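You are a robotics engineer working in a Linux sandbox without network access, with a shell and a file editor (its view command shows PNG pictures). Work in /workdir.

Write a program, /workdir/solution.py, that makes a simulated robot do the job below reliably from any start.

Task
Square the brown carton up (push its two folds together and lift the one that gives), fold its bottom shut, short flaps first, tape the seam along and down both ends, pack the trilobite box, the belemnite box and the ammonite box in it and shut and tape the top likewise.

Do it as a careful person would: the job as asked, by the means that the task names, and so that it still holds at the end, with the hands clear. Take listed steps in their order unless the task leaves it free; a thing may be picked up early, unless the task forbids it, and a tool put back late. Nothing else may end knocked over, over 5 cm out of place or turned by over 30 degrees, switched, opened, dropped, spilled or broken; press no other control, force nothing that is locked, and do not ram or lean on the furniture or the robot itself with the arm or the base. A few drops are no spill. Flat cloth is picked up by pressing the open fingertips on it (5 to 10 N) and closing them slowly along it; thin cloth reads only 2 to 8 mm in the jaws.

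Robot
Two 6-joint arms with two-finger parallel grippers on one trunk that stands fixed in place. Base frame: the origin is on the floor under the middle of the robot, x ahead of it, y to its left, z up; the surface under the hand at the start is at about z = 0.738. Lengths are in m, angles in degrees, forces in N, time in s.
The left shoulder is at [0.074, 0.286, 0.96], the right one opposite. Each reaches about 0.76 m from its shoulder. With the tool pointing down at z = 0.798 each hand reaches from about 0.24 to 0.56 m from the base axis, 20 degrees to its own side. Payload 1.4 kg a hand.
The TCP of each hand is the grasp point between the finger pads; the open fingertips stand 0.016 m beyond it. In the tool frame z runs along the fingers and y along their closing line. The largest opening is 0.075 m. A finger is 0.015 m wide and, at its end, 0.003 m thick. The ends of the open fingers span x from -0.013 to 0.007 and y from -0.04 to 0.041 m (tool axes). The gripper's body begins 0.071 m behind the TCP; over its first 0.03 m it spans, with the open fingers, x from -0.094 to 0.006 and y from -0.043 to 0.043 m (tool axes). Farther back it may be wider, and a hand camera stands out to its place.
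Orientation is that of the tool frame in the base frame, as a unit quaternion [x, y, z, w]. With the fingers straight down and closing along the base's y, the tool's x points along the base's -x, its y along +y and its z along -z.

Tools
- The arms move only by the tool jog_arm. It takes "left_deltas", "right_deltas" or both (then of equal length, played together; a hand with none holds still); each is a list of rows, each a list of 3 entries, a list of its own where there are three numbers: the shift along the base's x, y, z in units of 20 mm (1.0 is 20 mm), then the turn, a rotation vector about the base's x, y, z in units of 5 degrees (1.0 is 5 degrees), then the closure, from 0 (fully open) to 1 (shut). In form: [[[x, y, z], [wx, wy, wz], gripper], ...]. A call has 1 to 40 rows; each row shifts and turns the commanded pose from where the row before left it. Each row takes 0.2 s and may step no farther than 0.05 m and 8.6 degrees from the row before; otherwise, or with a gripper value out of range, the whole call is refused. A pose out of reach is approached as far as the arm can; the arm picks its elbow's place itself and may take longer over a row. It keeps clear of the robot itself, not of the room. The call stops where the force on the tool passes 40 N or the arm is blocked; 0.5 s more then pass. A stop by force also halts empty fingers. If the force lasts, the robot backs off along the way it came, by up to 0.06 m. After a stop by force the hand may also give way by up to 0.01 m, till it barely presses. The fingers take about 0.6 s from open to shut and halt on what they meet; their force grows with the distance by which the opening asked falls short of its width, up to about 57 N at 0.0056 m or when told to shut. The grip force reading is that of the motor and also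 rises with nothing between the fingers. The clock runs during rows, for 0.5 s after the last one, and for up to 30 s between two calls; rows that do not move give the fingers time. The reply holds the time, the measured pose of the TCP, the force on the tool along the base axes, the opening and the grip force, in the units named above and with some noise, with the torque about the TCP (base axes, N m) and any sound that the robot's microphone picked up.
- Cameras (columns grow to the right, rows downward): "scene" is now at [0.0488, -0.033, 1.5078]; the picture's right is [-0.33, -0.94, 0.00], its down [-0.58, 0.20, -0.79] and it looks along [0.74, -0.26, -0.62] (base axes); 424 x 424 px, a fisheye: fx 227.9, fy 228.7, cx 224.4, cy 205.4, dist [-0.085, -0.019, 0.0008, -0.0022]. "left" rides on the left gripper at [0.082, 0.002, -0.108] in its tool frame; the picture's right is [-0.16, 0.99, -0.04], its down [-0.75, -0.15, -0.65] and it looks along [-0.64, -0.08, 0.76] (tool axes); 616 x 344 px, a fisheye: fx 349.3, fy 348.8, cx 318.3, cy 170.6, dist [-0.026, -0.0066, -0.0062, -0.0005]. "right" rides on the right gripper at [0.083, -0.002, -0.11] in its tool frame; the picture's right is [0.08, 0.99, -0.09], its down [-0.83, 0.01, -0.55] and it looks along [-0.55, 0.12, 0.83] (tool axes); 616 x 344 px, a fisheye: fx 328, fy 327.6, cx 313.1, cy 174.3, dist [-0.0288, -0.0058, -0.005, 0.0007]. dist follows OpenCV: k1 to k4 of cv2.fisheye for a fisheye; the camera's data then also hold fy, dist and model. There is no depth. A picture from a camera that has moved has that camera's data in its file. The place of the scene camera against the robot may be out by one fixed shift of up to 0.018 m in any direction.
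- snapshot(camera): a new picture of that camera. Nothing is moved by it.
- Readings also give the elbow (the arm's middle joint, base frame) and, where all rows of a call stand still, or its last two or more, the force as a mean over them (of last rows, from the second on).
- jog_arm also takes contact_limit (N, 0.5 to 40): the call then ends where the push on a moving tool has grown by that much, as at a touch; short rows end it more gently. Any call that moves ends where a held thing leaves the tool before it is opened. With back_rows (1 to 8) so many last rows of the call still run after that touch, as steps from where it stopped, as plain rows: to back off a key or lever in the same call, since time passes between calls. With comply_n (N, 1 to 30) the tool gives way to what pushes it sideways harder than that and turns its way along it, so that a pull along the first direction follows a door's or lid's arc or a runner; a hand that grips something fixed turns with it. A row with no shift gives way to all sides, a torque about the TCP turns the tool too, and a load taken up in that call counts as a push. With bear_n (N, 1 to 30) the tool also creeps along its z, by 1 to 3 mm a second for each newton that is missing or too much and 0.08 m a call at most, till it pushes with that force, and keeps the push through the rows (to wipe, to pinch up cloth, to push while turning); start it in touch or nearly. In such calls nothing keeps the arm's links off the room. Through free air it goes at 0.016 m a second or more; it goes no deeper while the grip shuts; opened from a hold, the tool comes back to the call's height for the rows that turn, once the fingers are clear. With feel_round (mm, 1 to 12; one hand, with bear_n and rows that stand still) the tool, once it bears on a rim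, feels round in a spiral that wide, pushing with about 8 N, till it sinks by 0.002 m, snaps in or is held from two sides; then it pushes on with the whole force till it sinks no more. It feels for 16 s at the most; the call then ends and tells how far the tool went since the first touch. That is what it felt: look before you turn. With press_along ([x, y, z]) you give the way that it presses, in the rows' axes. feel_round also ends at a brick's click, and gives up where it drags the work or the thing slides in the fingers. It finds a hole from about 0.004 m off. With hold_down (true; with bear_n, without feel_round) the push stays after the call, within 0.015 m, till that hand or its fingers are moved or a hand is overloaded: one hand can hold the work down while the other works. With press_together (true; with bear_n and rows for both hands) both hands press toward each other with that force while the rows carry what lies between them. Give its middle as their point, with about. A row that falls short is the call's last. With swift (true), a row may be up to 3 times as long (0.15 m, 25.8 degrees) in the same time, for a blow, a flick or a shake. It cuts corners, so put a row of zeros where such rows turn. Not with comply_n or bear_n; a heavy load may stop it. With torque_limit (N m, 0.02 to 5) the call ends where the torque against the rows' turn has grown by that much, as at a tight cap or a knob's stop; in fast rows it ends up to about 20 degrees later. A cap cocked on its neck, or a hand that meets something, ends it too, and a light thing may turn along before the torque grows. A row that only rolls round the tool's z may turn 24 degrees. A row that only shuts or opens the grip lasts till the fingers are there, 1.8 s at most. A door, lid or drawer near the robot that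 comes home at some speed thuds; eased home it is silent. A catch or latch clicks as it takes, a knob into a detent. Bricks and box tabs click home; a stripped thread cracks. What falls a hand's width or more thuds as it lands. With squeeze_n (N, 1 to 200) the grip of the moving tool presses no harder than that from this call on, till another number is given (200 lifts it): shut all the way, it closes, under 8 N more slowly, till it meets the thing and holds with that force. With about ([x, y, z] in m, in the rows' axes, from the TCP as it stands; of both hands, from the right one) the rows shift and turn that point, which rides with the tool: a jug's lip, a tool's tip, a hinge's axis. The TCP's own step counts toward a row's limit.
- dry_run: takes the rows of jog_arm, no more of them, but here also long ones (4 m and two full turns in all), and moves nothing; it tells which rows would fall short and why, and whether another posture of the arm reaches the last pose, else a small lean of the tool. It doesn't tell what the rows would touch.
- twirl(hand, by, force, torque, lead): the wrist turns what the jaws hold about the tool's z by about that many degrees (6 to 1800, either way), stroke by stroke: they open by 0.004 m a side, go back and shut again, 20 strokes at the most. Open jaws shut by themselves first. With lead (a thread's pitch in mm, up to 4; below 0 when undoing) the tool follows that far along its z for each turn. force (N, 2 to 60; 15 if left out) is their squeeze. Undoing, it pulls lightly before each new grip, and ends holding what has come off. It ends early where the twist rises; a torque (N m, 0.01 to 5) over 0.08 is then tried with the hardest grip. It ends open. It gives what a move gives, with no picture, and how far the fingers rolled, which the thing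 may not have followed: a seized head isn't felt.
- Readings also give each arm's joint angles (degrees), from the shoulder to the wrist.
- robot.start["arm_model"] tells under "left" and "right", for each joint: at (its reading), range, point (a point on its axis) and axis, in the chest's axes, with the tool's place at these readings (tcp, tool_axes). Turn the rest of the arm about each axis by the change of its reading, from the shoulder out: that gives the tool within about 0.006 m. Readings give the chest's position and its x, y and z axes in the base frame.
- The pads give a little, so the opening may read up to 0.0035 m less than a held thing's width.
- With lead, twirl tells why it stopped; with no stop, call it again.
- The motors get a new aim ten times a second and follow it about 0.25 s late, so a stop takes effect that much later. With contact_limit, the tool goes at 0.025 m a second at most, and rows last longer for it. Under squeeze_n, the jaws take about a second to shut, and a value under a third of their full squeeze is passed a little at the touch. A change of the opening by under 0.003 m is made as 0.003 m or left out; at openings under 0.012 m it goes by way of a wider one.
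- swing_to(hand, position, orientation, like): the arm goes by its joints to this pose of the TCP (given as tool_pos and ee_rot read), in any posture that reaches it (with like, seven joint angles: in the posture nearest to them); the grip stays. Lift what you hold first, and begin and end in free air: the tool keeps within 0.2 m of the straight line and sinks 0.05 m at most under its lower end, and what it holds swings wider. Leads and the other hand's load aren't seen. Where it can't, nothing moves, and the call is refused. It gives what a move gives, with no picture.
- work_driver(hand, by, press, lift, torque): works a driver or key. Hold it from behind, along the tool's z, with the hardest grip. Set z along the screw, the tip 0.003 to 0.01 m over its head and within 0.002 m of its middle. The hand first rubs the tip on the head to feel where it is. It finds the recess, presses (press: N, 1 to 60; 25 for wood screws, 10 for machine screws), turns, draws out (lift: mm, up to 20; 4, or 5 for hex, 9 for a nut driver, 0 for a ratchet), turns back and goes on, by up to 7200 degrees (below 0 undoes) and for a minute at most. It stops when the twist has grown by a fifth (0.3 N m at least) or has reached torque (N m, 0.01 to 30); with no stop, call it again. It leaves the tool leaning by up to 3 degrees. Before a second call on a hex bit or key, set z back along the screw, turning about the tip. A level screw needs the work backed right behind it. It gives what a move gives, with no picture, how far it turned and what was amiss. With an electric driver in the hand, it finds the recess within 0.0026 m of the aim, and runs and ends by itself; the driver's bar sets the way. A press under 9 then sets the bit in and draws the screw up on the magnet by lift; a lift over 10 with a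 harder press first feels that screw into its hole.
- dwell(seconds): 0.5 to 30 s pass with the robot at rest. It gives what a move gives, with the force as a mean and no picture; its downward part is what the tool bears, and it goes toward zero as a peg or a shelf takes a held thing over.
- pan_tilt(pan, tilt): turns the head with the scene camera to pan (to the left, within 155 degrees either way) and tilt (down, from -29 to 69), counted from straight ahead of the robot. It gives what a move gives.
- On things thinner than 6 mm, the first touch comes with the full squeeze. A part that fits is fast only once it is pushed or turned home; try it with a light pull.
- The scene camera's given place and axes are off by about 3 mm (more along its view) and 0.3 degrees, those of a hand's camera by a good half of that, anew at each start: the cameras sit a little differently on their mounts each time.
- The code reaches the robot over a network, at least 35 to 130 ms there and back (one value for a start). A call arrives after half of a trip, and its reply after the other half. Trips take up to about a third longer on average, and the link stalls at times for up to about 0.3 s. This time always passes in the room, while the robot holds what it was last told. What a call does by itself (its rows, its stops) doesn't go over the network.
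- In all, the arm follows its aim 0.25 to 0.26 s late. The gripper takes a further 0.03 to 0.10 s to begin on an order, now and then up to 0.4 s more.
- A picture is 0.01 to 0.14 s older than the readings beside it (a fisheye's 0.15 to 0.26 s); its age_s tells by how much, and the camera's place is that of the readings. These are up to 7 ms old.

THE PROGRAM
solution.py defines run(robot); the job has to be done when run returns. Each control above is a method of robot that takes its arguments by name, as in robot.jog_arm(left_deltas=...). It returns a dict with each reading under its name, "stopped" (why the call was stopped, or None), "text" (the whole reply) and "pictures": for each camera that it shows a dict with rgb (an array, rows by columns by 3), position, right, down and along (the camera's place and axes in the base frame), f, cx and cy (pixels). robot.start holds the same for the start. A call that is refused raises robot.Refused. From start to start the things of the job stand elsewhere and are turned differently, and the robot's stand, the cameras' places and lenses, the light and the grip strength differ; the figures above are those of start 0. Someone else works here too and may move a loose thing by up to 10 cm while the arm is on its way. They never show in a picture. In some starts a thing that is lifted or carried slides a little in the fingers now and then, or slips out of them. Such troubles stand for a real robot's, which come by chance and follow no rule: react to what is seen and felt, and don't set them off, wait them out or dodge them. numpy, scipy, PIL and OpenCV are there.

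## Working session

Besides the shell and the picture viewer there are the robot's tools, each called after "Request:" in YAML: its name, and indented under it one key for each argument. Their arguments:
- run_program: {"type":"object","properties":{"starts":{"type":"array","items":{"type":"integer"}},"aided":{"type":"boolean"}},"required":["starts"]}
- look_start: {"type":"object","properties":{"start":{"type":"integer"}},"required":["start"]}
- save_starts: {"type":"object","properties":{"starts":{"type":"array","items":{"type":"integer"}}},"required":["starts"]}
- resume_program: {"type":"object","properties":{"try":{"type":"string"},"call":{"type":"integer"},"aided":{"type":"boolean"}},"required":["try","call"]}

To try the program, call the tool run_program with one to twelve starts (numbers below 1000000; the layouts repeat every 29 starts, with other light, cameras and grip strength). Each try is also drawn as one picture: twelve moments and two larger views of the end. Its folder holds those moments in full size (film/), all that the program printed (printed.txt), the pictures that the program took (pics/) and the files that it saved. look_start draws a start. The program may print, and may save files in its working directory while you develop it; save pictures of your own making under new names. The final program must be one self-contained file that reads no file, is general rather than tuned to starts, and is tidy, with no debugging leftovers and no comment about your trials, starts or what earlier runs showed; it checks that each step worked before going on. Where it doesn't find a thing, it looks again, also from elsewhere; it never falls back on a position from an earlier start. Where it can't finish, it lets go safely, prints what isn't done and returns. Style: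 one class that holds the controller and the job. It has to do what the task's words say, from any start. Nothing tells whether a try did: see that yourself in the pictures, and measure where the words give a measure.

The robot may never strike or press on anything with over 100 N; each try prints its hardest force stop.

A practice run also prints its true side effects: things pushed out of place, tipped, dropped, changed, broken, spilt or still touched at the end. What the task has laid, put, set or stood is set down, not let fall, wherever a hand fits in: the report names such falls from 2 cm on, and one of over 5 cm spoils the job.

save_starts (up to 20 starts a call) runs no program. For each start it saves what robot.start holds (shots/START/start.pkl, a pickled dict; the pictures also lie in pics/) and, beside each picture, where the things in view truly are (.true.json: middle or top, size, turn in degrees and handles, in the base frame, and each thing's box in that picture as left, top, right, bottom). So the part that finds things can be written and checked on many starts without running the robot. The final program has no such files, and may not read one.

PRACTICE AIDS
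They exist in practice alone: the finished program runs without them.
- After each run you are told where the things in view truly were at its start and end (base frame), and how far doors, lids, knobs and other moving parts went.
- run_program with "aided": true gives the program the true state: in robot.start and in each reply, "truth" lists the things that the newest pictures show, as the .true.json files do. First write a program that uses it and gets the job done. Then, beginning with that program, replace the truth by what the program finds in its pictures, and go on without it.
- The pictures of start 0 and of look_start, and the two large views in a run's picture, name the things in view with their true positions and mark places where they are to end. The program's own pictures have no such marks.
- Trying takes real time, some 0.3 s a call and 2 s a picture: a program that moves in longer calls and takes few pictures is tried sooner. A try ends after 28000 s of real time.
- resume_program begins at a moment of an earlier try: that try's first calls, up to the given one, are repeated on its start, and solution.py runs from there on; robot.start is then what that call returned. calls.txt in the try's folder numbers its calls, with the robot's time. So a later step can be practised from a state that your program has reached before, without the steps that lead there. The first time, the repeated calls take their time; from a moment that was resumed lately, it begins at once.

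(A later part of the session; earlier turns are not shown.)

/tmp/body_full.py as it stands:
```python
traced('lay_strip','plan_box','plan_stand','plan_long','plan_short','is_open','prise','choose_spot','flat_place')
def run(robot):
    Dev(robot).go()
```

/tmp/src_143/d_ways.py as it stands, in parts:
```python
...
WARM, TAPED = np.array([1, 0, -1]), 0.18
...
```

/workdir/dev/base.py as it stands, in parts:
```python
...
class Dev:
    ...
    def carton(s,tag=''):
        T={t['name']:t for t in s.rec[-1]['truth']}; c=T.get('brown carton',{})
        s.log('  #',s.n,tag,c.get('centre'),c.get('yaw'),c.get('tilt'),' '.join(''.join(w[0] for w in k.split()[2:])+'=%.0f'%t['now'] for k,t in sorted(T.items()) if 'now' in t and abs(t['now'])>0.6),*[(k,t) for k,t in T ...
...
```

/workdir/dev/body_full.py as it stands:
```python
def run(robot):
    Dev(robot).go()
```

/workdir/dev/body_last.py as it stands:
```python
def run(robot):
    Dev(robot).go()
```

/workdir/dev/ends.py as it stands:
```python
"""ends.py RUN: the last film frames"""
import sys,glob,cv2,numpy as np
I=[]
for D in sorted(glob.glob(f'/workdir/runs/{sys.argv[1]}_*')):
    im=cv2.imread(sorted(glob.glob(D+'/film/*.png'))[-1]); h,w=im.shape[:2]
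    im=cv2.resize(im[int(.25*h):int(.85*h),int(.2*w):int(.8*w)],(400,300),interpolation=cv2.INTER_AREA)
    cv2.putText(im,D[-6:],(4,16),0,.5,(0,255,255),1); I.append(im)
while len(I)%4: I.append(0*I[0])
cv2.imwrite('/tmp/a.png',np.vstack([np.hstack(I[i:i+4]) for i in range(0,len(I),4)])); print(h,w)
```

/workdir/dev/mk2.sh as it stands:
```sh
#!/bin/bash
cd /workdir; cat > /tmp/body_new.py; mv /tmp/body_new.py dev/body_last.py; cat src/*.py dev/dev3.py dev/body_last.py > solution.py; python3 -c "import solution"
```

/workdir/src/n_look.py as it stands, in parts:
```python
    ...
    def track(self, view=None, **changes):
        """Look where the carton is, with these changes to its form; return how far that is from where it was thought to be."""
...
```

View /tmp/a.png

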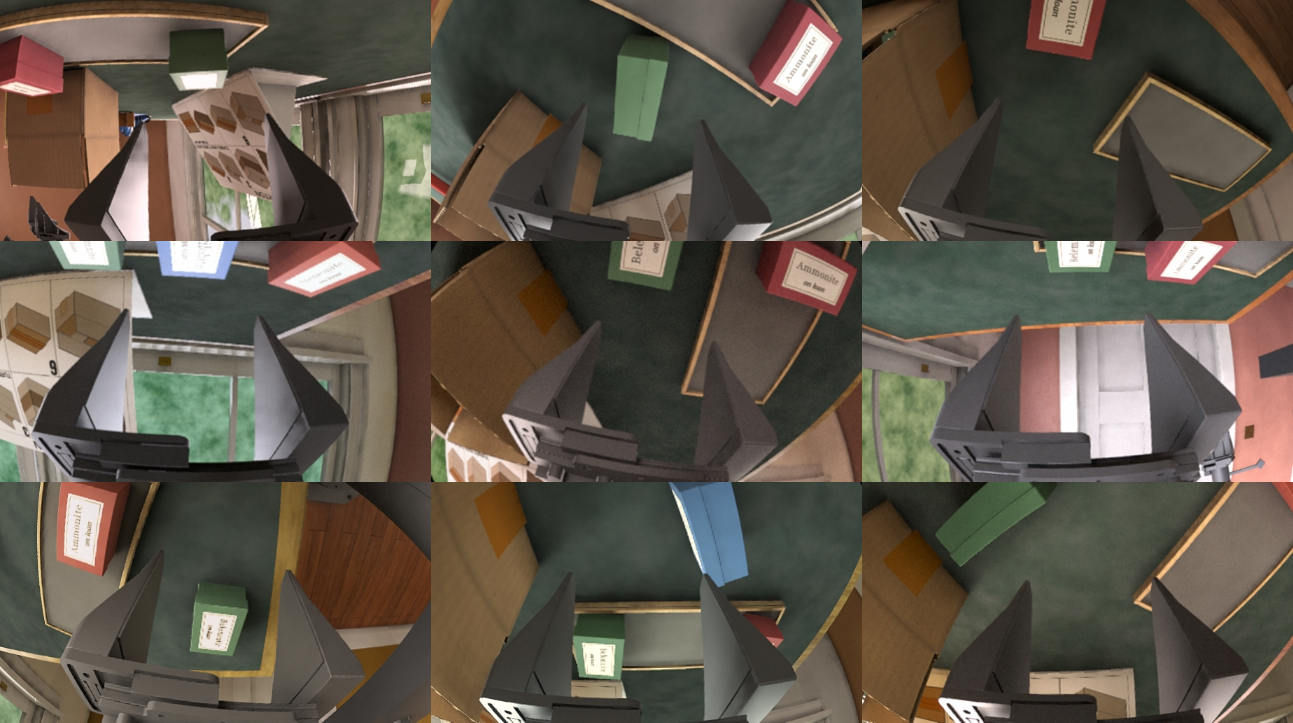

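```bash
cd /workdir; python3 dev/wrap.py; dev/mk2.sh < dev/body_full.py; rm -rf /tmp/src_144; cp -r src /tmp/src_144
```

```text
(no output)
```

Request:
run_program:
  starts: [500096,500097,500098,500099,500100,500101,500102,500103,500104,500105,500106,500107]

```text
start 500096: the program ran to its end; ended at 1048 s after 575 calls; force stops 0; side effects: none; picture: runs/144_start500096/film.png
truly, at the start (base frame, m): brown carton middle [0.386, -0.104, 0.735], turned -110.0 degrees; trilobite box middle [0.505, 0.149, 0.76], turned 149.0 degrees; brown carton inside top [0.348, -0.091, 0.807], turned -110.0 degrees; belemnite box middle [0.593, 0.187, 0.76], turned -56.0 degrees; ammonite box middle [0.415, 0.118, 0.76], turned -57.0 degrees; brown carton left bottom flap middle [0.323, -0.05, 0.741], turned to 0.0 degrees (shut 90.0, open 0.0); brown carton front bottom flap middle [0.309, -0.077, 0.735], turned to 0.0 degrees (shut 90.0, open 0.0); brown carton back bottom flap middle [0.262, -0.209, 0.744], turned to 0.0 degrees (shut 90.0, open 0.0); brown carton left wall middle [0.396, -0.076, 0.741], turned to 2.0 degrees (shut 90.0, open 0.0); brown carton back wall middle [0.339, -0.236, 0.744], turned to 178.0 degrees (shut 90.0, open 0.0); brown carton left top flap middle [0.469, -0.102, 0.741], turned to 0.0 degrees (shut 90.0, open 0.0); brown carton front top flap middle [0.462, -0.132, 0.735], turned to 0.0 degrees (shut 90.0, open 0.0); loan board middle [0.505, 0.149, 0.739], turned 108.0 degrees; brown carton back top flap middle [0.415, -0.264, 0.744], turned to 0.0 degrees (shut 90.0, open 0.0)
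truly, at the end (base frame, m): brown carton middle [0.528, -0.188, 0.781], turned -81.0 degrees; ammonite box middle [0.471, -0.198, 0.756], turned 9.0 degrees; brown carton right top flap middle [0.467, -0.267, 0.822], turned to 90.0 degrees (shut 90.0, open 0.0); red tape gun middle [0.461, -0.523, 0.762], turned 9.0 degrees; brown carton back top flap middle [0.423, -0.21, 0.826], turned to 90.3 degrees (shut 90.0, open 0.0); brown carton right wall middle [0.474, -0.302, 0.781], turned to 87.9 degrees (shut 90.0, open 0.0); brown carton back wall middle [0.387, -0.216, 0.781], turned to 92.1 degrees (shut 90.0, open 0.0); brown carton front top flap middle [0.493, -0.194, 0.826], turned to 90.3 degrees (shut 90.0, open 0.0); brown carton left top flap middle [0.448, -0.136, 0.822], turned to 90.0 degrees (shut 90.0, open 0.0); brown carton left wall middle [0.441, -0.101, 0.781], turned to 87.9 degrees (shut 90.0, open 0.0)
truly, parts that move: brown carton left bottom flap turns from 90 (shut) to 0 (open) degrees: 0 at the start, 0 to 114 on the way, 89.7 at the end; brown carton front bottom flap turns from 90 (shut) to 0 (open) degrees: 0 at the start, 0 to 90.4 on the way, 90 at the end; brown carton back bottom flap turns from 90 (shut) to 0 (open) degrees: 0 at the start, -5 to 90.4 on the way, 90 at the end; brown carton left wall turns from 90 (shut) to 0 (open) degrees: 2 at the start, 2 to 135 on the way, 87.9 at the end; brown carton back wall turns from 90 (shut) to 0 (open) degrees: 178 at the start, 45 to 178 on the way, 92.1 at the end; brown carton left top flap turns from 90 (shut) to 0 (open) degrees: 0 at the start, 0 to 113.1 on the way, 90 at the end; brown carton front top flap turns from 90 (shut) to 0 (open) degrees: 0 at the start, -4.4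 to 90.4 on the way, 90.3 at the end; brown carton back top flap turns from 90 (shut) to 0 (open) degrees: 0 at the start, -7.2 to 90.4 on the way, 90.3 at the end

start 500097: the program ran to its end; ended at 1036 s after 569 calls; force stops 0; side effects: none; picture: runs/144_start500097/film.png
truly, at the start (base frame, m): brown carton middle [0.41, -0.29, 0.751], turned -88.0 degrees; trilobite box middle [0.61, -0.058, 0.775], turned -110.0 degrees; brown carton inside top [0.371, -0.291, 0.823], turned -88.0 degrees; belemnite box middle [0.546, 0.08, 0.775], turned 1.0 degrees; ammonite box middle [0.577, 0.014, 0.775], turned -153.0 degrees; brown carton left bottom flap middle [0.332, -0.263, 0.757], turned to 0.0 degrees (shut 90.0, open 0.0); brown carton front bottom flap middle [0.329, -0.293, 0.751], turned to 0.0 degrees (shut 90.0, open 0.0); brown carton left wall middle [0.409, -0.26, 0.757], turned to 2.0 degrees (shut 90.0, open 0.0); brown carton left top flap middle [0.487, -0.257, 0.757], turned to 0.0 degrees (shut 90.0, open 0.0); brown carton front top flap middle [0.492, -0.287, 0.751], turned to 0.0 degrees (shut 90.0, open 0.0); brown carton back bottom flap middle [0.334, -0.433, 0.76], turned to 0.0 degrees (shut 90.0, open 0.0); brown carton back wall middle [0.415, -0.43, 0.76], turned to 178.0 degrees (shut 90.0, open 0.0); brown carton back top flap middle [0.496, -0.427, 0.76], turned to 0.0 degrees (shut 90.0, open 0.0)
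truly, at the end (base frame, m): brown carton middle [0.531, -0.187, 0.797], turned -83.0 degrees; ammonite box middle [0.476, -0.198, 0.77], turned 9.0 degrees; brown carton right top flap middle [0.467, -0.266, 0.838], turned to 90.0 degrees (shut 90.0, open 0.0); brown carton right wall middle [0.474, -0.301, 0.797], turned to 87.2 degrees (shut 90.0, open 0.0); brown carton back top flap middle [0.425, -0.208, 0.842], turned to 90.3 degrees (shut 90.0, open 0.0); brown carton back wall middle [0.39, -0.212, 0.797], turned to 92.8 degrees (shut 90.0, open 0.0); red tape gun middle [0.443, -0.617, 0.778], turned 3.0 degrees; brown carton front top flap middle [0.496, -0.192, 0.842], turned to 90.3 degrees (shut 90.0, open 0.0); brown carton left top flap middle [0.454, -0.134, 0.838], turned to 90.0 degrees (shut 90.0, open 0.0); brown carton left wall middle [0.447, -0.099, 0.797], turned to 87.2 degrees (shut 90.0, open 0.0)
truly, parts that move: brown carton left bottom flap turns from 90 (shut) to 0 (open) degrees: 0 at the start, 0 to 110.5 on the way, 89.7 at the end; brown carton front bottom flap turns from 90 (shut) to 0 (open) degrees: 0 at the start, 0 to 90.4 on the way, 90 at the end; brown carton left wall turns from 90 (shut) to 0 (open) degrees: 2 at the start, 2 to 135 on the way, 87.2 at the end; brown carton left top flap turns from 90 (shut) to 0 (open) degrees: 0 at the start, 0 to 112.5 on the way, 90 at the end; brown carton front top flap turns from 90 (shut) to 0 (open) degrees: 0 at the start, -2 to 90.4 on the way, 90.3 at the end; brown carton back bottom flap turns from 90 (shut) to 0 (open) degrees: 0 at the start, -11.6 to 90.4 on the way, 90 at the end; brown carton back wall turns from 90 (shut) to 0 (open) degrees: 178 at the start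, 45 to 178 on the way, 92.8 at the end; brown carton back top flap turns from 90 (shut) to 0 (open) degrees: 0 at the start, -5.8 to 90.4 on the way, 90.3 at the end

start 500098: the program ran to its end; ended at 1065 s after 600 calls; force stops 0; side effects: none; picture: runs/144_start500098/film.png
truly, at the start (base frame, m): brown carton middle [0.497, -0.268, 0.749], turned -67.0 degrees; trilobite box middle [0.589, -0.002, 0.773], turned 7.0 degrees; brown carton inside top [0.461, -0.283, 0.821], turned -67.0 degrees; belemnite box middle [0.587, -0.079, 0.773], turned -4.0 degrees; ammonite box middle [0.586, 0.095, 0.773], turned 169.0 degrees; brown carton left bottom flap middle [0.414, -0.27, 0.756], turned to 0.0 degrees (shut 90.0, open 0.0); brown carton front bottom flap middle [0.423, -0.3, 0.749], turned to 0.0 degrees (shut 90.0, open 0.0); brown carton left wall middle [0.486, -0.24, 0.756], turned to 2.0 degrees (shut 90.0, open 0.0); brown carton back bottom flap middle [0.477, -0.428, 0.758], turned to 0.0 degrees (shut 90.0, open 0.0); brown carton left top flap middle [0.557, -0.21, 0.756], turned to 0.0 degrees (shut 90.0, open 0.0); brown carton back wall middle [0.552, -0.396, 0.758], turned to 178.0 degrees (shut 90.0, open 0.0); brown carton front top flap middle [0.572, -0.236, 0.749], turned to 0.0 degrees (shut 90.0, open 0.0); brown carton back top flap middle [0.627, -0.365, 0.758], turned to 0.0 degrees (shut 90.0, open 0.0); loan board middle [0.593, 0.009, 0.754], turned -177.0 degrees; red tape gun middle [0.497, -0.643, 0.777], turned -11.0 degrees
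truly, at the end (base frame, m): brown carton middle [0.525, -0.238, 0.795], turned -80.0 degrees; ammonite box middle [0.466, -0.251, 0.768], turned 11.0 degrees; brown carton right top flap middle [0.464, -0.317, 0.837], turned to 90.0 degrees (shut 90.0, open 0.0); brown carton back top flap middle [0.419, -0.26, 0.841], turned to 90.3 degrees (shut 90.0, open 0.0); brown carton back wall middle [0.384, -0.265, 0.795], turned to 91.6 degrees (shut 90.0, open 0.0); brown carton right wall middle [0.471, -0.352, 0.795], turned to 88.4 degrees (shut 90.0, open 0.0); brown carton front top flap middle [0.49, -0.244, 0.841], turned to 90.3 degrees (shut 90.0, open 0.0); brown carton right bottom flap middle [0.464, -0.317, 0.753], turned to 89.7 degrees (shut 90.0, open 0.0); brown carton back bottom flap middle [0.419, -0.26, 0.749], turned to 90.0 degrees (shut 90.0, open 0.0); brown carton left top flap middle [0.444, -0.186, 0.837], turned to 90.0 degrees (shut 90.0, open 0.0); red tape gun middle [0.492, -0.645, 0.777], turned -10.0 degrees; brown carton left wall middle [0.437, -0.151, 0.795], turned to 88.4 degrees (shut 90.0, open 0.0)
truly, parts that move: brown carton left bottom flap turns from 90 (shut) to 0 (open) degrees: 0 at the start, 0 to 114.7 on the way, 89.7 at the end; brown carton front bottom flap turns from 90 (shut) to 0 (open) degrees: 0 at the start, -1.4 to 90.4 on the way, 90 at the end; brown carton left wall turns from 90 (shut) to 0 (open) degrees: 2 at the start, 2 to 135 on the way, 88.4 at the end; brown carton back bottom flap turns from 90 (shut) to 0 (open) degrees: 0 at the start, -13 to 90.4 on the way, 90 at the end; brown carton left top flap turns from 90 (shut) to 0 (open) degrees: 0 at the start, 0 to 113.1 on the way, 90 at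 the end; brown carton back wall turns from 90 (shut) to 0 (open) degrees: 178 at the start, 45 to 178 on the way, 91.6 at the end; brown carton front top flap turns from 90 (shut) to 0 (open) degrees: 0 at the start, -2.2 to 90.4 on the way, 90.3 at the end; brown carton back top flap turns from 90 (shut) to 0 (open) degrees: 0 at the start, 0 to 90.4 on the way, 90.3 at the end

start 500099: the program ran to its end; ended at 995 s after 568 calls; force stops 0; side effects: none; picture: runs/144_start500099/film.png
truly, at the start (base frame, m): brown carton middle [0.433, -0.101, 0.736], turned -107.0 degrees; trilobite box middle [0.517, 0.255, 0.761], turned -25.0 degrees; brown carton inside top [0.395, -0.089, 0.807], turned -107.0 degrees; belemnite box middle [0.493, 0.19, 0.761], turned 155.0 degrees; ammonite box middle [0.427, 0.114, 0.761], turned -37.0 degrees; brown carton front bottom flap middle [0.355, -0.077, 0.736], turned to 0.0 degrees (shut 90.0, open 0.0); brown carton left bottom flap middle [0.368, -0.05, 0.742], turned to 0.0 degrees (shut 90.0, open 0.0); brown carton back bottom flap middle [0.315, -0.211, 0.745], turned to 0.0 degrees (shut 90.0, open 0.0); brown carton left wall middle [0.442, -0.072, 0.742], turned to 2.0 degrees (shut 90.0, open 0.0); brown carton back wall middle [0.393, -0.235, 0.745], turned to 178.0 degrees (shut 90.0, open 0.0); brown carton left top flap middle [0.516, -0.094, 0.742], turned to 0.0 degrees (shut 90.0, open 0.0); brown carton front top flap middle [0.511, -0.124, 0.736], turned to 0.0 degrees (shut 90.0, open 0.0); brown carton back top flap middle [0.471, -0.258, 0.745], turned to 0.0 degrees (shut 90.0, open 0.0); loan board middle [0.479, 0.193, 0.74], turned -29.0 degrees
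truly, at the end (base frame, m): brown carton middle [0.532, -0.187, 0.781], turned -81.0 degrees; ammonite box middle [0.479, -0.199, 0.756], turned -170.0 degrees; red tape gun middle [0.394, -0.52, 0.763], turned 0.0 degrees; brown carton right top flap middle [0.47, -0.265, 0.823], turned to 90.0 degrees (shut 90.0, open 0.0); brown carton right wall middle [0.476, -0.3, 0.781], turned to 88.5 degrees (shut 90.0, open 0.0); brown carton back top flap middle [0.426, -0.206, 0.827], turned to 90.3 degrees (shut 90.0, open 0.0); brown carton back wall middle [0.39, -0.212, 0.781], turned to 91.5 degrees (shut 90.0, open 0.0); brown carton front top flap middle [0.497, -0.192, 0.827], turned to 90.3 degrees (shut 90.0, open 0.0); brown carton left top flap middle [0.452, -0.134, 0.823], turned to 90.0 degrees (shut 90.0, open 0.0); loan board middle [0.479, 0.193, 0.74], turned -29.0 degrees; brown carton front bottom flap middle [0.497, -0.192, 0.736], turned to 90.0 degrees (shut 90.0, open 0.0); brown carton left wall middle [0.446, -0.099, 0.781], turned to 88.5 degrees (shut 90.0, open 0.0)
truly, parts that move: brown carton front bottom flap turns from 90 (shut) to 0 (open) degrees: 0 at the start, -0.1 to 90.4 on the way, 90 at the end; brown carton left bottom flap turns from 90 (shut) to 0 (open) degrees: 0 at the start, 0 to 113.6 on the way, 89.7 at the end; brown carton back bottom flap turns from 90 (shut) to 0 (open) degrees: 0 at the start, -4.1 to 90.4 on the way, 90 at the end; brown carton left wall turns from 90 (shut) to 0 (open) degrees: 2 at the start, 2 to 135 on the way, 88.5 at the end; brown carton back wall turns from 90 (shut) to 0 (open) degrees: 178 at the start, 45 to 178 on the way, 91.5 at the end; brown carton left top flap turns from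 90 (shut) to 0 (open) degrees: 0 at the start, 0 to 109.8 on the way, 90 at the end; brown carton front top flap turns from 90 (shut) to 0 (open) degrees: 0 at the start, -3.6 to 90.4 on the way, 90.3 at the end; brown carton back top flap turns from 90 (shut) to 0 (open) degrees: 0 at the start, -7.6 to 90.4 on the way, 90.3 at the end

start 500100: the program ran to its end; ended at 1018 s after 560 calls; force stops 0; side effects: none; picture: runs/144_start500100/film.png
truly, at the start (base frame, m): brown carton middle [0.377, -0.115, 0.732], turned -84.0 degrees; trilobite box middle [0.298, 0.067, 0.756], turned 34.0 degrees; brown carton inside top [0.338, -0.12, 0.803], turned -84.0 degrees; belemnite box middle [0.371, 0.117, 0.756], turned -65.0 degrees; ammonite box middle [0.439, 0.177, 0.756], turned 133.0 degrees; brown carton left wall middle [0.374, -0.085, 0.738], turned to 2.0 degrees (shut 90.0, open 0.0); brown carton left bottom flap middle [0.297, -0.094, 0.738], turned to 0.0 degrees (shut 90.0, open 0.0); loan board middle [0.357, 0.12, 0.736], turned 123.0 degrees; brown carton front bottom flap middle [0.296, -0.124, 0.732], turned to 0.0 degrees (shut 90.0, open 0.0); brown carton left top flap middle [0.451, -0.077, 0.738], turned to 0.0 degrees (shut 90.0, open 0.0); brown carton back wall middle [0.392, -0.255, 0.741], turned to 178.0 degrees (shut 90.0, open 0.0); brown carton front top flap middle [0.458, -0.107, 0.732], turned to 0.0 degrees (shut 90.0, open 0.0); brown carton back bottom flap middle [0.311, -0.263, 0.741], turned to 0.0 degrees (shut 90.0, open 0.0); brown carton back top flap middle [0.473, -0.246, 0.741], turned to 0.0 degrees (shut 90.0, open 0.0); carton leaflet middle [0.707, -0.127, 0.863], turned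 -80.0 degrees; red tape gun middle [0.46, -0.5, 0.759], turned -16.0 degrees
truly, at the end (base frame, m): brown carton middle [0.522, -0.187, 0.777], turned -82.0 degrees; ammonite box middle [0.465, -0.2, 0.752], turned 8.0 degrees; brown carton right top flap middle [0.461, -0.262, 0.819], turned to 90.0 degrees (shut 90.0, open 0.0); red tape gun middle [0.469, -0.5, 0.759], turned -12.0 degrees; brown carton right wall middle [0.465, -0.297, 0.777], turned to 90.8 degrees (shut 90.0, open 0.0); brown carton back top flap middle [0.414, -0.201, 0.823], turned to 90.3 degrees (shut 90.0, open 0.0); brown carton back wall middle [0.379, -0.206, 0.777], turned to 89.2 degrees (shut 90.0, open 0.0); brown carton front top flap middle [0.486, -0.192, 0.823], turned to 90.2 degrees (shut 90.0, open 0.0); brown carton left top flap middle [0.44, -0.131, 0.819], turned to 90.0 degrees (shut 90.0, open 0.0); loan board middle [0.357, 0.12, 0.736], turned 123.0 degrees; brown carton front bottom flap middle [0.486, -0.192, 0.732], turned to 90.0 degrees (shut 90.0, open 0.0)
truly, parts that move: brown carton left wall turns from 90 (shut) to 0 (open) degrees: 2 at the start, 2 to 135 on the way, 90.8 at the end; brown carton left bottom flap turns from 90 (shut) to 0 (open) degrees: 0 at the start, 0 to 114.7 on the way, 89.7 at the end; brown carton front bottom flap turns from 90 (shut) to 0 (open) degrees: 0 at the start, 0 to 90.4 on the way, 90 at the end; brown carton left top flap turns from 90 (shut) to 0 (open) degrees: 0 at the start, 0 to 110.6 on the way, 90 at the end; brown carton back wall turns from 90 (shut) to 0 (open) degrees: 178 at the start, 45 to 178 on the way, 89.2 at the end; brown carton front top flap turns from 90 (shut) to 0 (open) degrees: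 0 at the start, -2.7 to 90.4 on the way, 90.2 at the end; brown carton back bottom flap turns from 90 (shut) to 0 (open) degrees: 0 at the start, -3.9 to 90.4 on the way, 90 at the end; brown carton back top flap turns from 90 (shut) to 0 (open) degrees: 0 at the start, -7.5 to 90.4 on the way, 90.3 at the end

start 500101: the program ran to its end; ended at 984 s after 545 calls; force stops 0; side effects: none; picture: runs/144_start500101/film.png
truly, at the start (base frame, m): brown carton middle [0.38, -0.15, 0.74], turned -74.0 degrees; trilobite box middle [0.382, 0.031, 0.766], turned 11.0 degrees; brown carton inside top [0.342, -0.161, 0.811], turned -74.0 degrees; belemnite box middle [0.353, 0.096, 0.766], turned -2.0 degrees; ammonite box middle [0.329, 0.193, 0.766], turned 33.0 degrees; loan board middle [0.357, 0.112, 0.744], turned -158.0 degrees; brown carton front bottom flap middle [0.302, -0.172, 0.74], turned to 0.0 degrees (shut 90.0, open 0.0); brown carton left bottom flap middle [0.297, -0.142, 0.746], turned to 0.0 degrees (shut 90.0, open 0.0); brown carton back bottom flap middle [0.341, -0.307, 0.749], turned to 0.0 degrees (shut 90.0, open 0.0); brown carton left wall middle [0.371, -0.121, 0.746], turned to 2.0 degrees (shut 90.0, open 0.0); brown carton back wall middle [0.419, -0.284, 0.749], turned to 178.0 degrees (shut 90.0, open 0.0); brown carton left top flap middle [0.446, -0.099, 0.746], turned to 0.0 degrees (shut 90.0, open 0.0); brown carton front top flap middle [0.458, -0.127, 0.74], turned to 0.0 degrees (shut 90.0, open 0.0); brown carton back top flap middle [0.497, -0.261, 0.749], turned to 0.0 degrees (shut 90.0, open 0.0); red tape gun middle [0.364, -0.517, 0.767], turned -9.0 degrees; carton leaflet middle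 [0.711, -0.285, 0.871], turned -84.0 degrees
truly, at the end (base frame, m): brown carton middle [0.531, -0.178, 0.785], turned -82.0 degrees; brown carton inside top [0.46, -0.188, 0.746], turned -82.0 degrees; ammonite box middle [0.483, -0.192, 0.761], turned 9.0 degrees; red tape gun middle [0.364, -0.517, 0.767], turned -8.0 degrees; brown carton right top flap middle [0.469, -0.257, 0.827], turned to 90.0 degrees (shut 90.0, open 0.0); brown carton right wall middle [0.475, -0.292, 0.785], turned to 87.3 degrees (shut 90.0, open 0.0); brown carton back top flap middle [0.426, -0.2, 0.831], turned to 90.3 degrees (shut 90.0, open 0.0); brown carton back wall middle [0.39, -0.205, 0.785], turned to 92.7 degrees (shut 90.0, open 0.0); brown carton right bottom flap middle [0.469, -0.257, 0.743], turned to 89.7 degrees (shut 90.0, open 0.0); brown carton front top flap middle [0.496, -0.183, 0.831], turned to 90.3 degrees (shut 90.0, open 0.0); brown carton back bottom flap middle [0.426, -0.2, 0.74], turned to 90.0 degrees (shut 90.0, open 0.0); brown carton left top flap middle [0.453, -0.126, 0.827], turned to 90.0 degrees (shut 90.0, open 0.0); loan board middle [0.357, 0.112, 0.744], turned -158.0 degrees
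truly, parts that move: brown carton front bottom flap turns from 90 (shut) to 0 (open) degrees: 0 at the start, 0 to 90.4 on the way, 90 at the end; brown carton left bottom flap turns from 90 (shut) to 0 (open) degrees: 0 at the start, 0 to 111.1 on the way, 89.7 at the end; brown carton back bottom flap turns from 90 (shut) to 0 (open) degrees: 0 at the start, -6.1 to 90.4 on the way, 90 at the end; brown carton left wall turns from 90 (shut) to 0 (open) degrees: 2 at the start, 2 to 135 on the way, 87.3 at the end; brown carton back wall turns from 90 (shut) to 0 (open) degrees: 178 at the start, 45 to 178 on the way, 92.7 at the end; brown carton left top flap turns from 90 (shut) to 0 (open) degrees: 0 at the start, 0 to 111 on the way, 90 at the end; brown carton front top flap turns from 90 (shut) to 0 (open) degrees: 0 at the start, -2.8 to 90.4 on the way, 90.3 at the end; brown carton back top flap turns from 90 (shut) to 0 (open) degrees: 0 at the start, -7 to 90.4 on the way, 90.3 at the end

start 500102: the program ran to its end; ended at 1020 s after 565 calls; force stops 0; side effects: none; picture: runs/144_start500102/film.png
truly, at the start (base frame, m): trilobite box middle [0.536, 0.016, 0.755], turned -36.0 degrees; brown carton inside top [0.452, -0.162, 0.804], turned -105.0 degrees; belemnite box middle [0.363, 0.049, 0.755], turned 148.0 degrees; ammonite box middle [0.458, 0.051, 0.755], turned 79.0 degrees; brown carton back bottom flap middle [0.375, -0.286, 0.741], turned to 0.0 degrees (shut 90.0, open 0.0); brown carton back wall middle [0.453, -0.307, 0.741], turned to 178.0 degrees (shut 90.0, open 0.0); brown carton front bottom flap middle [0.412, -0.151, 0.733], turned to 0.0 degrees (shut 90.0, open 0.0); loan board middle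 [0.451, 0.044, 0.736], turned -109.0 degrees; brown carton back top flap middle [0.532, -0.329, 0.741], turned to 0.0 degrees (shut 90.0, open 0.0); brown carton left bottom flap middle [0.423, -0.123, 0.739], turned to 0.0 degrees (shut 90.0, open 0.0); brown carton left wall middle [0.498, -0.143, 0.739], turned to 2.0 degrees (shut 90.0, open 0.0); brown carton front top flap middle [0.569, -0.193, 0.733], turned to 0.0 degrees (shut 90.0, open 0.0); brown carton left top flap middle [0.573, -0.163, 0.739], turned to 0.0 degrees (shut 90.0, open 0.0); red tape gun middle [0.484, -0.607, 0.76], turned 8.0 degrees; carton leaflet middle [0.791, -0.226, 0.863], turned -98.0 degrees
truly, at the end (base frame, m): brown carton middle [0.528, -0.191, 0.778], turned -82.0 degrees; ammonite box middle [0.468, -0.206, 0.751], turned 9.0 degrees; brown carton right top flap middle [0.465, -0.27, 0.82], turned to 90.0 degrees (shut 90.0, open 0.0); brown carton back top flap middle [0.422, -0.212, 0.824], turned to 90.3 degrees (shut 90.0, open 0.0); brown carton right wall middle [0.472, -0.305, 0.778], turned to 87.2 degrees (shut 90.0, open 0.0); brown carton back wall middle [0.387, -0.217, 0.778], turned to 92.8 degrees (shut 90.0, open 0.0); red tape gun middle [0.484, -0.61, 0.76], turned 7.0 degrees; brown carton front top flap middle [0.493, -0.196, 0.824], turned to 90.3 degrees (shut 90.0, open 0.0); brown carton left wall middle [0.443, -0.103, 0.778], turned to 87.2 degrees (shut 90.0, open 0.0)
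truly, parts that move: brown carton back bottom flap turns from 90 (shut) to 0 (open) degrees: 0 at the start, -5 to 90.4 on the way, 90 at the end; brown carton back wall turns from 90 (shut) to 0 (open) degrees: 178 at the start, 45 to 178 on the way, 92.8 at the end; brown carton front bottom flap turns from 90 (shut) to 0 (open) degrees: 0 at the start, -0.1 to 90.4 on the way, 90 at the end; brown carton back top flap turns from 90 (shut) to 0 (open) degrees: 0 at the start, -4.1 to 90.4 on the way, 90.3 at the end; brown carton left bottom flap turns from 90 (shut) to 0 (open) degrees: 0 at the start, 0 to 110.7 on the way, 89.7 at the end; brown carton left wall turns from 90 (shut) to 0 (open) degrees: 2 at the start, 2 to 135 on the way, 87.2 at the end; brown carton front top flap turns from 90 (shut) to 0 (open) degrees: 0 at the start, -2.7 to 90.4 on the way, 90.3 at the end; brown carton left top flap turns from 90 (shut) to 0 (open) degrees: 0 at the start, 0 to 112.4 on the way, 90 at the end

start 500103: the program ran to its end; ended at 507 s after 258 calls; force stops 0; side effects: none; picture: runs/144_start500103/film.png
truly, at the start (base frame, m): brown carton middle [0.38, -0.174, 0.732], turned -71.0 degrees; trilobite box middle [0.425, 0.197, 0.755], turned -160.0 degrees; brown carton inside top [0.343, -0.187, 0.804], turned -71.0 degrees; belemnite box middle [0.382, 0.258, 0.755], turned -151.0 degrees; ammonite box middle [0.44, 0.122, 0.755], turned 38.0 degrees; brown carton left bottom flap middle [0.297, -0.172, 0.738], turned to 0.0 degrees (shut 90.0, open 0.0); brown carton left wall middle [0.37, -0.146, 0.738], turned to 2.0 degrees (shut 90.0, open 0.0); brown carton front bottom flap middle [0.303, -0.201,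 0.732], turned to 0.0 degrees (shut 90.0, open 0.0); brown carton left top flap middle [0.443, -0.12, 0.738], turned to 0.0 degrees (shut 90.0, open 0.0); brown carton front top flap middle [0.457, -0.147, 0.732], turned to 0.0 degrees (shut 90.0, open 0.0); loan board middle [0.419, 0.191, 0.736], turned 23.0 degrees; brown carton back bottom flap middle [0.35, -0.333, 0.741], turned to 0.0 degrees (shut 90.0, open 0.0); brown carton back wall middle [0.427, -0.306, 0.741], turned to 178.0 degrees (shut 90.0, open 0.0); brown carton back top flap middle [0.503, -0.279, 0.741], turned to 0.0 degrees (shut 90.0, open 0.0)
truly, at the end (base frame, m): brown carton middle [0.347, -0.068, 0.732], turned -73.0 degrees; trilobite box middle [0.425, 0.198, 0.755], turned -160.0 degrees; brown carton inside top [0.309, -0.079, 0.804], turned -73.0 degrees; belemnite box middle [0.382, 0.26, 0.755], turned -151.0 degrees; ammonite box middle [0.44, 0.124, 0.755], turned 38.0 degrees; red tape gun middle [0.347, -0.649, 0.759], turned 11.0 degrees; brown carton back bottom flap middle [0.309, -0.225, 0.741], turned to 0.0 degrees (shut 90.0, open 0.0); brown carton back wall middle [0.387, -0.202, 0.741], turned to 178.0 degrees (shut 90.0, open 0.0); loan board middle [0.419, 0.192, 0.736], turned 23.0 degrees; brown carton back top flap middle [0.465, -0.179, 0.741], turned to 0.0 degrees (shut 90.0, open 0.0); brown carton front bottom flap middle [0.269, -0.091, 0.732], turned to 0.1 degrees (shut 90.0, open 0.0)
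truly, parts that move: brown carton left bottom flap turns from 90 (shut) to 0 (open) degrees: 0 at the start, 0 to 0 on the way, 0 at the end; brown carton left wall turns from 90 (shut) to 0 (open) degrees: 2 at the start, 2 to 2 on the way, 2 at the end; brown carton front bottom flap turns from 90 (shut) to 0 (open) degrees: 0 at the start, 0 to 0.1 on the way, 0.1 at the end; brown carton left top flap turns from 90 (shut) to 0 (open) degrees: 0 at the start, -1.3 to 0.3 on the way, -1 at the end; brown carton front top flap turns from 90 (shut) to 0 (open) degrees: 0 at the start, 0 to 0.1 on the way, 0.1 at the end; brown carton back bottom flap turns from 90 (shut) to 0 (open) degrees: 0 at the start, 0 to 0 on the way, 0 at the end; brown carton back wall turns from 90 (shut) to 0 (open) degrees: 178 at the start, 178 to 178 on the way, 178 at the end; brown carton back top flap turns from 90 (shut) to 0 (open) degrees: 0 at the start, 0 to 0 on the way, 0 at the end
Stopped: the carton can't be brought into place. Not done: squaring the carton up, turning its bottom up, folding the bottom, taping the bottom from one end, taping the bottom from the other end, tipping the carton over, standing it upright, packing the trilobite box, packing the belemnite box, packing the ammonite box, folding the top, taping the top from one end, taping the top from the other end, putting the tape gun back.

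start 500104: the program ran to its end; ended at 1295 s after 688 calls; force stops 0; side effects: none; picture: runs/144_start500104/film.png
truly, at the start (base frame, m): brown carton middle [0.383, -0.05, 0.739], turned -50.0 degrees; trilobite box middle [0.386, 0.209, 0.762], turned -123.0 degrees; brown carton inside top [0.353, -0.075, 0.811], turned -50.0 degrees; belemnite box middle [0.456, 0.185, 0.762], turned -121.0 degrees; ammonite box middle [0.313, 0.25, 0.762], turned -118.0 degrees; brown carton left bottom flap middle [0.305, -0.077, 0.746], turned to 0.0 degrees (shut 90.0, open 0.0); brown carton front bottom flap middle [0.321, -0.102, 0.739], turned to 0.0 degrees (shut 90.0, open 0.0); brown carton left wall middle [0.364, -0.027, 0.746], turned to 2.0 degrees (shut 90.0, open 0.0); loan board middle [0.39, 0.222, 0.743], turned -119.0 degrees; brown carton left top flap middle [0.422, 0.024, 0.746], turned to 0.0 degrees (shut 90.0, open 0.0); brown carton front top flap middle [0.445, 0.003, 0.739], turned to 0.0 degrees (shut 90.0, open 0.0); brown carton back bottom flap middle [0.412, -0.209, 0.748], turned to 0.0 degrees (shut 90.0, open 0.0); brown carton back wall middle [0.474, -0.156, 0.748], turned to 178.0 degrees (shut 90.0, open 0.0); brown carton back top flap middle [0.536, -0.103, 0.748], turned to 0.0 degrees (shut 90.0, open 0.0)
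truly, at the end (base frame, m): brown carton middle [0.524, -0.181, 0.785], turned -81.0 degrees; ammonite box middle [0.469, -0.195, 0.76], turned -173.0 degrees; red tape gun middle [0.422, -0.477, 0.767], turned 7.0 degrees; brown carton right top flap middle [0.462, -0.261, 0.827], turned to 90.0 degrees (shut 90.0, open 0.0); brown carton right wall middle [0.469, -0.296, 0.785], turned to 87.3 degrees (shut 90.0, open 0.0); brown carton back top flap middle [0.419, -0.204, 0.831], turned to 90.3 degrees (shut 90.0, open 0.0); brown carton back wall middle [0.383, -0.209, 0.785], turned to 92.7 degrees (shut 90.0, open 0.0); loan board middle [0.391, 0.222, 0.743], turned -119.0 degrees; brown carton front top flap middle [0.489, -0.187, 0.831], turned to 90.3 degrees (shut 90.0, open 0.0); brown carton left top flap middle [0.445, -0.129, 0.827], turned to 90.0 degrees (shut 90.0, open 0.0); polishing cloth middle [0.47, -0.72, 0.756], its own corners [[0.475, -0.699, 0.739], [0.477, -0.81, 0.753], [0.502, -0.708, 0.772], [0.537, -0.604, 0.741]], 22% lying open; brown carton left wall middle [0.438, -0.094, 0.785], turned to 87.3 degrees (shut 90.0, open 0.0)
truly, parts that move: brown carton left bottom flap turns from 90 (shut) to 0 (open) degrees: 0 at the start, 0 to 109.2 on the way, 89.7 at the end; brown carton front bottom flap turns from 90 (shut) to 0 (open) degrees: 0 at the start, 0 to 90.4 on the way, 90 at the end; brown carton left wall turns from 90 (shut) to 0 (open) degrees: 2 at the start, 2 to 135 on the way, 87.3 at the end; brown carton left top flap turns from 90 (shut) to 0 (open) degrees: 0 at the start, -0.1 to 112.2 on the way, 90 at the end; brown carton front top flap turns from 90 (shut) to 0 (open) degrees: 0 at the start, -3.1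 to 90.4 on the way, 90.3 at the end; brown carton back bottom flap turns from 90 (shut) to 0 (open) degrees: 0 at the start, -6.5 to 90.4 on the way, 90 at the end; brown carton back wall turns from 90 (shut) to 0 (open) degrees: 178 at the start, 45 to 178 on the way, 92.7 at the end; brown carton back top flap turns from 90 (shut) to 0 (open) degrees: 0 at the start, -8.8 to 90.4 on the way, 90.3 at the end

start 500105: the program ran to its end; ended at 1116 s after 618 calls; force stops 0; side effects: none; picture: runs/144_start500105/film.png
truly, at the start (base frame, m): brown carton middle [0.427, -0.273, 0.74], turned -99.0 degrees; trilobite box middle [0.584, 0.052, 0.765], turned -33.0 degrees; brown carton inside top [0.387, -0.267, 0.811], turned -99.0 degrees; belemnite box middle [0.483, -0.1, 0.765], turned -117.0 degrees; ammonite box middle [0.539, -0.035, 0.765], turned 148.0 degrees; brown carton left bottom flap middle [0.355, -0.231, 0.746], turned to 0.0 degrees (shut 90.0, open 0.0); brown carton front bottom flap middle [0.346, -0.26, 0.74], turned to 0.0 degrees (shut 90.0, open 0.0); brown carton back bottom flap middle [0.325, -0.399, 0.748], turned to 0.0 degrees (shut 90.0, open 0.0); brown carton left wall middle [0.431, -0.243, 0.746], turned to 2.0 degrees (shut 90.0, open 0.0); brown carton back wall middle [0.405, -0.411, 0.748], turned to 178.0 degrees (shut 90.0, open 0.0); brown carton left top flap middle [0.508, -0.255, 0.746], turned to 0.0 degrees (shut 90.0, open 0.0); brown carton front top flap middle [0.507, -0.285, 0.74], turned to 0.0 degrees (shut 90.0, open 0.0); brown carton back top flap middle [0.486, -0.423, 0.748], turned to 0.0 degrees (shut 90.0, open 0.0); loan board middle [0.533, -0.029, 0.744],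 turned 153.0 degrees
truly, at the end (base frame, m): brown carton middle [0.494, -0.276, 0.785], turned -82.0 degrees; ammonite box middle [0.436, -0.286, 0.76], turned 9.0 degrees; brown carton right top flap middle [0.431, -0.355, 0.827], turned to 90.0 degrees (shut 90.0, open 0.0); brown carton back top flap middle [0.388, -0.297, 0.831], turned to 90.3 degrees (shut 90.0, open 0.0); brown carton back wall middle [0.353, -0.302, 0.785], turned to 92.8 degrees (shut 90.0, open 0.0); brown carton right wall middle [0.437, -0.39, 0.785], turned to 87.2 degrees (shut 90.0, open 0.0); brown carton front top flap middle [0.459, -0.28, 0.831], turned to 90.3 degrees (shut 90.0, open 0.0); brown carton right bottom flap middle [0.431, -0.355, 0.743], turned to 89.7 degrees (shut 90.0, open 0.0); brown carton left top flap middle [0.416, -0.223, 0.827], turned to 90.0 degrees (shut 90.0, open 0.0); brown carton back bottom flap middle [0.388, -0.297, 0.74], turned to 90.0 degrees (shut 90.0, open 0.0); red tape gun middle [0.452, -0.638, 0.767], turned -2.0 degrees; brown carton left wall middle [0.409, -0.188, 0.785], turned to 87.2 degrees (shut 90.0, open 0.0)
truly, parts that move: brown carton left bottom flap turns from 90 (shut) to 0 (open) degrees: 0 at the start, 0 to 108 on the way, 89.7 at the end; brown carton front bottom flap turns from 90 (shut) to 0 (open) degrees: 0 at the start, 0 to 90.4 on the way, 90 at the end; brown carton back bottom flap turns from 90 (shut) to 0 (open) degrees: 0 at the start, -11.7 to 90.4 on the way, 90 at the end; brown carton left wall turns from 90 (shut) to 0 (open) degrees: 2 at the start, 2 to 135 on the way, 87.2 at the end; brown carton back wall turns from 90 (shut) to 0 (open) degrees: 178 at the start, 45 to 178 on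 the way, 92.8 at the end; brown carton left top flap turns from 90 (shut) to 0 (open) degrees: 0 at the start, 0 to 113.9 on the way, 90 at the end; brown carton front top flap turns from 90 (shut) to 0 (open) degrees: 0 at the start, -2.4 to 90.4 on the way, 90.3 at the end; brown carton back top flap turns from 90 (shut) to 0 (open) degrees: 0 at the start, -10.3 to 90.4 on the way, 90.3 at the end

start 500106: the program ran to its end; ended at 989 s after 562 calls; force stops 0; side effects: none; picture: runs/144_start500106/film.png
truly, at the start (base frame, m): brown carton middle [0.326, 0.002, 0.735], turned -89.0 degrees; trilobite box middle [0.413, 0.177, 0.759], turned 69.0 degrees; brown carton inside top [0.287, 0.001, 0.806], turned -89.0 degrees; belemnite box middle [0.506, 0.15, 0.759], turned 80.0 degrees; ammonite box middle [0.336, 0.209, 0.759], turned -120.0 degrees; loan board middle [0.421, 0.18, 0.738], turned -106.0 degrees; brown carton back bottom flap middle [0.249, -0.14, 0.743], turned to 0.0 degrees (shut 90.0, open 0.0); brown carton back wall middle [0.33, -0.138, 0.743], turned to 178.0 degrees (shut 90.0, open 0.0); brown carton front bottom flap middle [0.245, 0.0, 0.735], turned to 0.0 degrees (shut 90.0, open 0.0); brown carton left bottom flap middle [0.248, 0.03, 0.741], turned to 0.0 degrees (shut 90.0, open 0.0); brown carton left wall middle [0.325, 0.032, 0.741], turned to 2.0 degrees (shut 90.0, open 0.0); brown carton left top flap middle [0.403, 0.034, 0.741], turned to 0.0 degrees (shut 90.0, open 0.0); brown carton back top flap middle [0.411, -0.136, 0.743], turned to 0.0 degrees (shut 90.0, open 0.0); brown carton front top flap middle [0.408, 0.004, 0.735], turned to 0.0 degrees (shut 90.0, open 0.0)
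truly, at the end (base frame, m): brown carton middle [0.526, -0.187, 0.78], turned -84.0 degrees; ammonite box middle [0.477, -0.198, 0.754], turned 7.0 degrees; red tape gun middle [0.407, -0.417, 0.762], turned -10.0 degrees; brown carton right top flap middle [0.46, -0.264, 0.822], turned to 90.0 degrees (shut 90.0, open 0.0); brown carton right wall middle [0.465, -0.299, 0.78], turned to 87.2 degrees (shut 90.0, open 0.0); brown carton back top flap middle [0.42, -0.204, 0.826], turned to 90.3 degrees (shut 90.0, open 0.0); brown carton back wall middle [0.384, -0.208, 0.78], turned to 92.8 degrees (shut 90.0, open 0.0); brown carton front top flap middle [0.491, -0.191, 0.826], turned to 90.3 degrees (shut 90.0, open 0.0); loan board middle [0.421, 0.18, 0.738], turned -106.0 degrees; brown carton left top flap middle [0.45, -0.132, 0.822], turned to 90.0 degrees (shut 90.0, open 0.0); polishing cloth middle [0.554, -0.671, 0.76], its own corners [[0.536, -0.658, 0.734], [0.585, -0.761, 0.741], [0.57, -0.609, 0.785], [0.563, -0.551, 0.734]], 19% lying open
truly, parts that move: brown carton back bottom flap turns from 90 (shut) to 0 (open) degrees: 0 at the start, -6.7 to 90.4 on the way, 90 at the end; brown carton back wall turns from 90 (shut) to 0 (open) degrees: 178 at the start, 45 to 178 on the way, 92.8 at the end; brown carton front bottom flap turns from 90 (shut) to 0 (open) degrees: 0 at the start, 0 to 90.4 on the way, 90 at the end; brown carton left bottom flap turns from 90 (shut) to 0 (open) degrees: 0 at the start, 0 to 113.9 on the way, 89.7 at the end; brown carton left wall turns from 90 (shut) to 0 (open) degrees: 2 at the start, 2 to 135 on the way, 87.2 at the end; brown carton left top flap turns from 90 (shut) to 0 (open) degrees: 0 at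 the start, 0 to 110.3 on the way, 90 at the end; brown carton back top flap turns from 90 (shut) to 0 (open) degrees: 0 at the start, 0 to 90.4 on the way, 90.3 at the end; brown carton front top flap turns from 90 (shut) to 0 (open) degrees: 0 at the start, -2.1 to 90.4 on the way, 90.3 at the end

start 500107: the program ran to its end; ended at 1151 s after 654 calls; force stops 0; side effects: none; picture: runs/144_start500107/film.png
truly, at the start (base frame, m): brown carton middle [0.363, -0.082, 0.747], turned -69.0 degrees; trilobite box middle [0.529, 0.13, 0.772], turned -80.0 degrees; brown carton inside top [0.326, -0.096, 0.819], turned -69.0 degrees; belemnite box middle [0.454, 0.141, 0.772], turned 92.0 degrees; ammonite box middle [0.37, 0.155, 0.772], turned 78.0 degrees; brown carton left bottom flap middle [0.28, -0.081, 0.754], turned to 0.0 degrees (shut 90.0, open 0.0); brown carton front bottom flap middle [0.287, -0.11, 0.747], turned to 0.0 degrees (shut 90.0, open 0.0); brown carton left wall middle [0.352, -0.054, 0.754], turned to 2.0 degrees (shut 90.0, open 0.0); brown carton back bottom flap middle [0.337, -0.241, 0.756], turned to 0.0 degrees (shut 90.0, open 0.0); brown carton left top flap middle [0.425, -0.026, 0.754], turned to 0.0 degrees (shut 90.0, open 0.0); brown carton back wall middle [0.413, -0.213, 0.756], turned to 178.0 degrees (shut 90.0, open 0.0); brown carton front top flap middle [0.439, -0.053, 0.747], turned to 0.0 degrees (shut 90.0, open 0.0); brown carton back top flap middle [0.489, -0.184, 0.756], turned to 0.0 degrees (shut 90.0, open 0.0); loan board middle [0.446, 0.152, 0.752], turned 81.0 degrees; red tape gun middle [0.378, -0.459, 0.775], turned 23.0 degrees
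truly, at the end (base frame, m): brown carton middle [0.529, -0.192, 0.793], turned -84.0 degrees; ammonite box middle [0.478, -0.199, 0.767], turned 6.0 degrees; red tape gun middle [0.379, -0.462, 0.775], turned 23.0 degrees; brown carton right top flap middle [0.463, -0.268, 0.835], turned to 90.0 degrees (shut 90.0, open 0.0); brown carton right wall middle [0.468, -0.303, 0.793], turned to 87.3 degrees (shut 90.0, open 0.0); brown carton back top flap middle [0.423, -0.209, 0.838], turned to 90.3 degrees (shut 90.0, open 0.0); brown carton back wall middle [0.387, -0.212, 0.793], turned to 92.7 degrees (shut 90.0, open 0.0); brown carton right bottom flap middle [0.463, -0.268, 0.751], turned to 89.7 degrees (shut 90.0, open 0.0); brown carton front top flap middle [0.494, -0.195, 0.838], turned to 90.3 degrees (shut 90.0, open 0.0); brown carton left top flap middle [0.453, -0.136, 0.835], turned to 90.0 degrees (shut 90.0, open 0.0); loan board middle [0.447, 0.152, 0.752], turned 81.0 degrees; polishing cloth middle [0.487, -0.745, 0.773], its own corners [[0.472, -0.729, 0.747], [0.505, -0.838, 0.754], [0.512, -0.686, 0.798], [0.513, -0.628, 0.746]], 19% lying open; brown carton left wall middle [0.448, -0.1, 0.793], turned to 87.3 degrees (shut 90.0, open 0.0)
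truly, parts that move: brown carton left bottom flap turns from 90 (shut) to 0 (open) degrees: 0 at the start, 0 to 107.6 on the way, 89.7 at the end; brown carton front bottom flap turns from 90 (shut) to 0 (open) degrees: 0 at the start, -0.3 to 90.4 on the way, 90 at the end; brown carton left wall turns from 90 (shut) to 0 (open) degrees: 2 at the start, 2 to 135 on the way, 87.3 at the end; brown carton back bottom flap turns from 90 (shut) to 0 (open) degrees: 0 at the start, -3.9 to 90.4 on the way, 90 at the end; brown carton left top flap turns from 90 (shut) to 0 (open) degrees: 0 at the start, 0 to 111.1 on the way, 90 at the end; brown carton back wall turns from 90 (shut) to 0 (open) degrees: 178 at the start, 45 to 178 on the way, 92.7 at the end; brown carton front top flap turns from 90 (shut) to 0 (open) degrees: 0 at the start, -2.8 to 90.4 on the way, 90.3 at the end; brown carton back top flap turns from 90 (shut) to 0 (open) degrees: 0 at the start, -7.5 to 90.4 on the way, 90.3 at the end
```

```bash
cd /workdir; dev/sum 144; python3 dev/ends.py 144
```

```text
144_start500096 L20 t1048 [48 76 88 136 175 236 244 262 306 350 396 451 490 549 DONE] err  flanks=15 picks=6
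    180:seen mv48 q0.71 ; 185:seen mv35 q0.70 
144_start500097 L21 t1036 [48 74 86 134 170 231 239 256 304 350 396 446 483 543 DONE] err  flanks=13 picks=6
    175:seen mv30 q0.97 
144_start500098 L22 t1065 [46 77 89 143 183 243 251 254 331 377 422 472 511 574 DONE] err  flanks=18 stands=1 picks=7
    193:seen mv35 q0.96 ; 272:jaws<pick_up STOP  row 5 (right hand): the held thing left the tool; the commanded 
144_start500099 L23 t995 [48 79 91 139 177 236 244 262 307 352 396 446 485 543 DONE] err  flanks=14 picks=6
    53:seen mv38 q0.97 ; 187:seen mv58 q0.97 
144_start500100 L24 t1018 [48 74 86 134 173 232 240 257 288 333 378 428 469 534 DONE] err  flanks=14 picks=5
    479:seen mv27 q0.89 
144_start500101 L25 t984 [48 74 86 134 173 233 241 258 289 319 367 417 457 518 DONE] err  flanks=13 picks=4
    178:seen mv42 q0.96 ; 467:seen mv40 q0.91 
144_start500102 L26 t1020 [48 74 86 134 172 232 240 258 306 336 384 439 478 539 DONE] err  flanks=15 picks=5
144_start500103 L27 t506 [48 119 189] err  flanks=27 take_gur:lea-84 put_dowr:lea-68
    TROUBLE the carton can't be brought into place; TROUBLE the carton can't be brought into place; TROUBLE the carton can't be brought into place
144_start500104 L28 t1295 [47 72 84 132 171 314 322 340 388 461 509 564 602 662 DONE] err  flanks=15 strips=5 6lay_stripF=1 picks=7 lay_gunr:clu-65
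    202:travel<lay_strip STOP  row 5 (right hand): the held thing left the tool; the commanded ; 202:thud; tape32/-0.01; 401:jaws<pick_up STOP  row 4 (left hand): the held thing left the tool; the commanded p; 607:seen mv32 q0.92 ; 612:seen mv32 q0.91 
144_start500105 L0 t1116 [47 78 95 149 188 258 266 284 331 388 435 486 527 592 DONE] err  flanks=19 stands=7 picks=7
    85:seen mv0 q-0.15 ; 467:jaws<shut_far reach; 537:seen mv36 q0.95 
144_start500106 L1 t989 [48 82 94 142 179 237 245 248 298 344 389 439 478 536 DONE] err  flanks=14 stands=1 picks=6
144_start500107 L2 t1151 [48 74 86 134 171 231 239 256 301 371 419 472 521 566 629 DONE] err  flanks=16 picks=8
    181:seen mv29 q0.95 ; 406:seen mv44 q0.93 ; TROUBLE the ammonite box doesn't go into the carton; 429:seen mv0 q-0.40 
400 640
```

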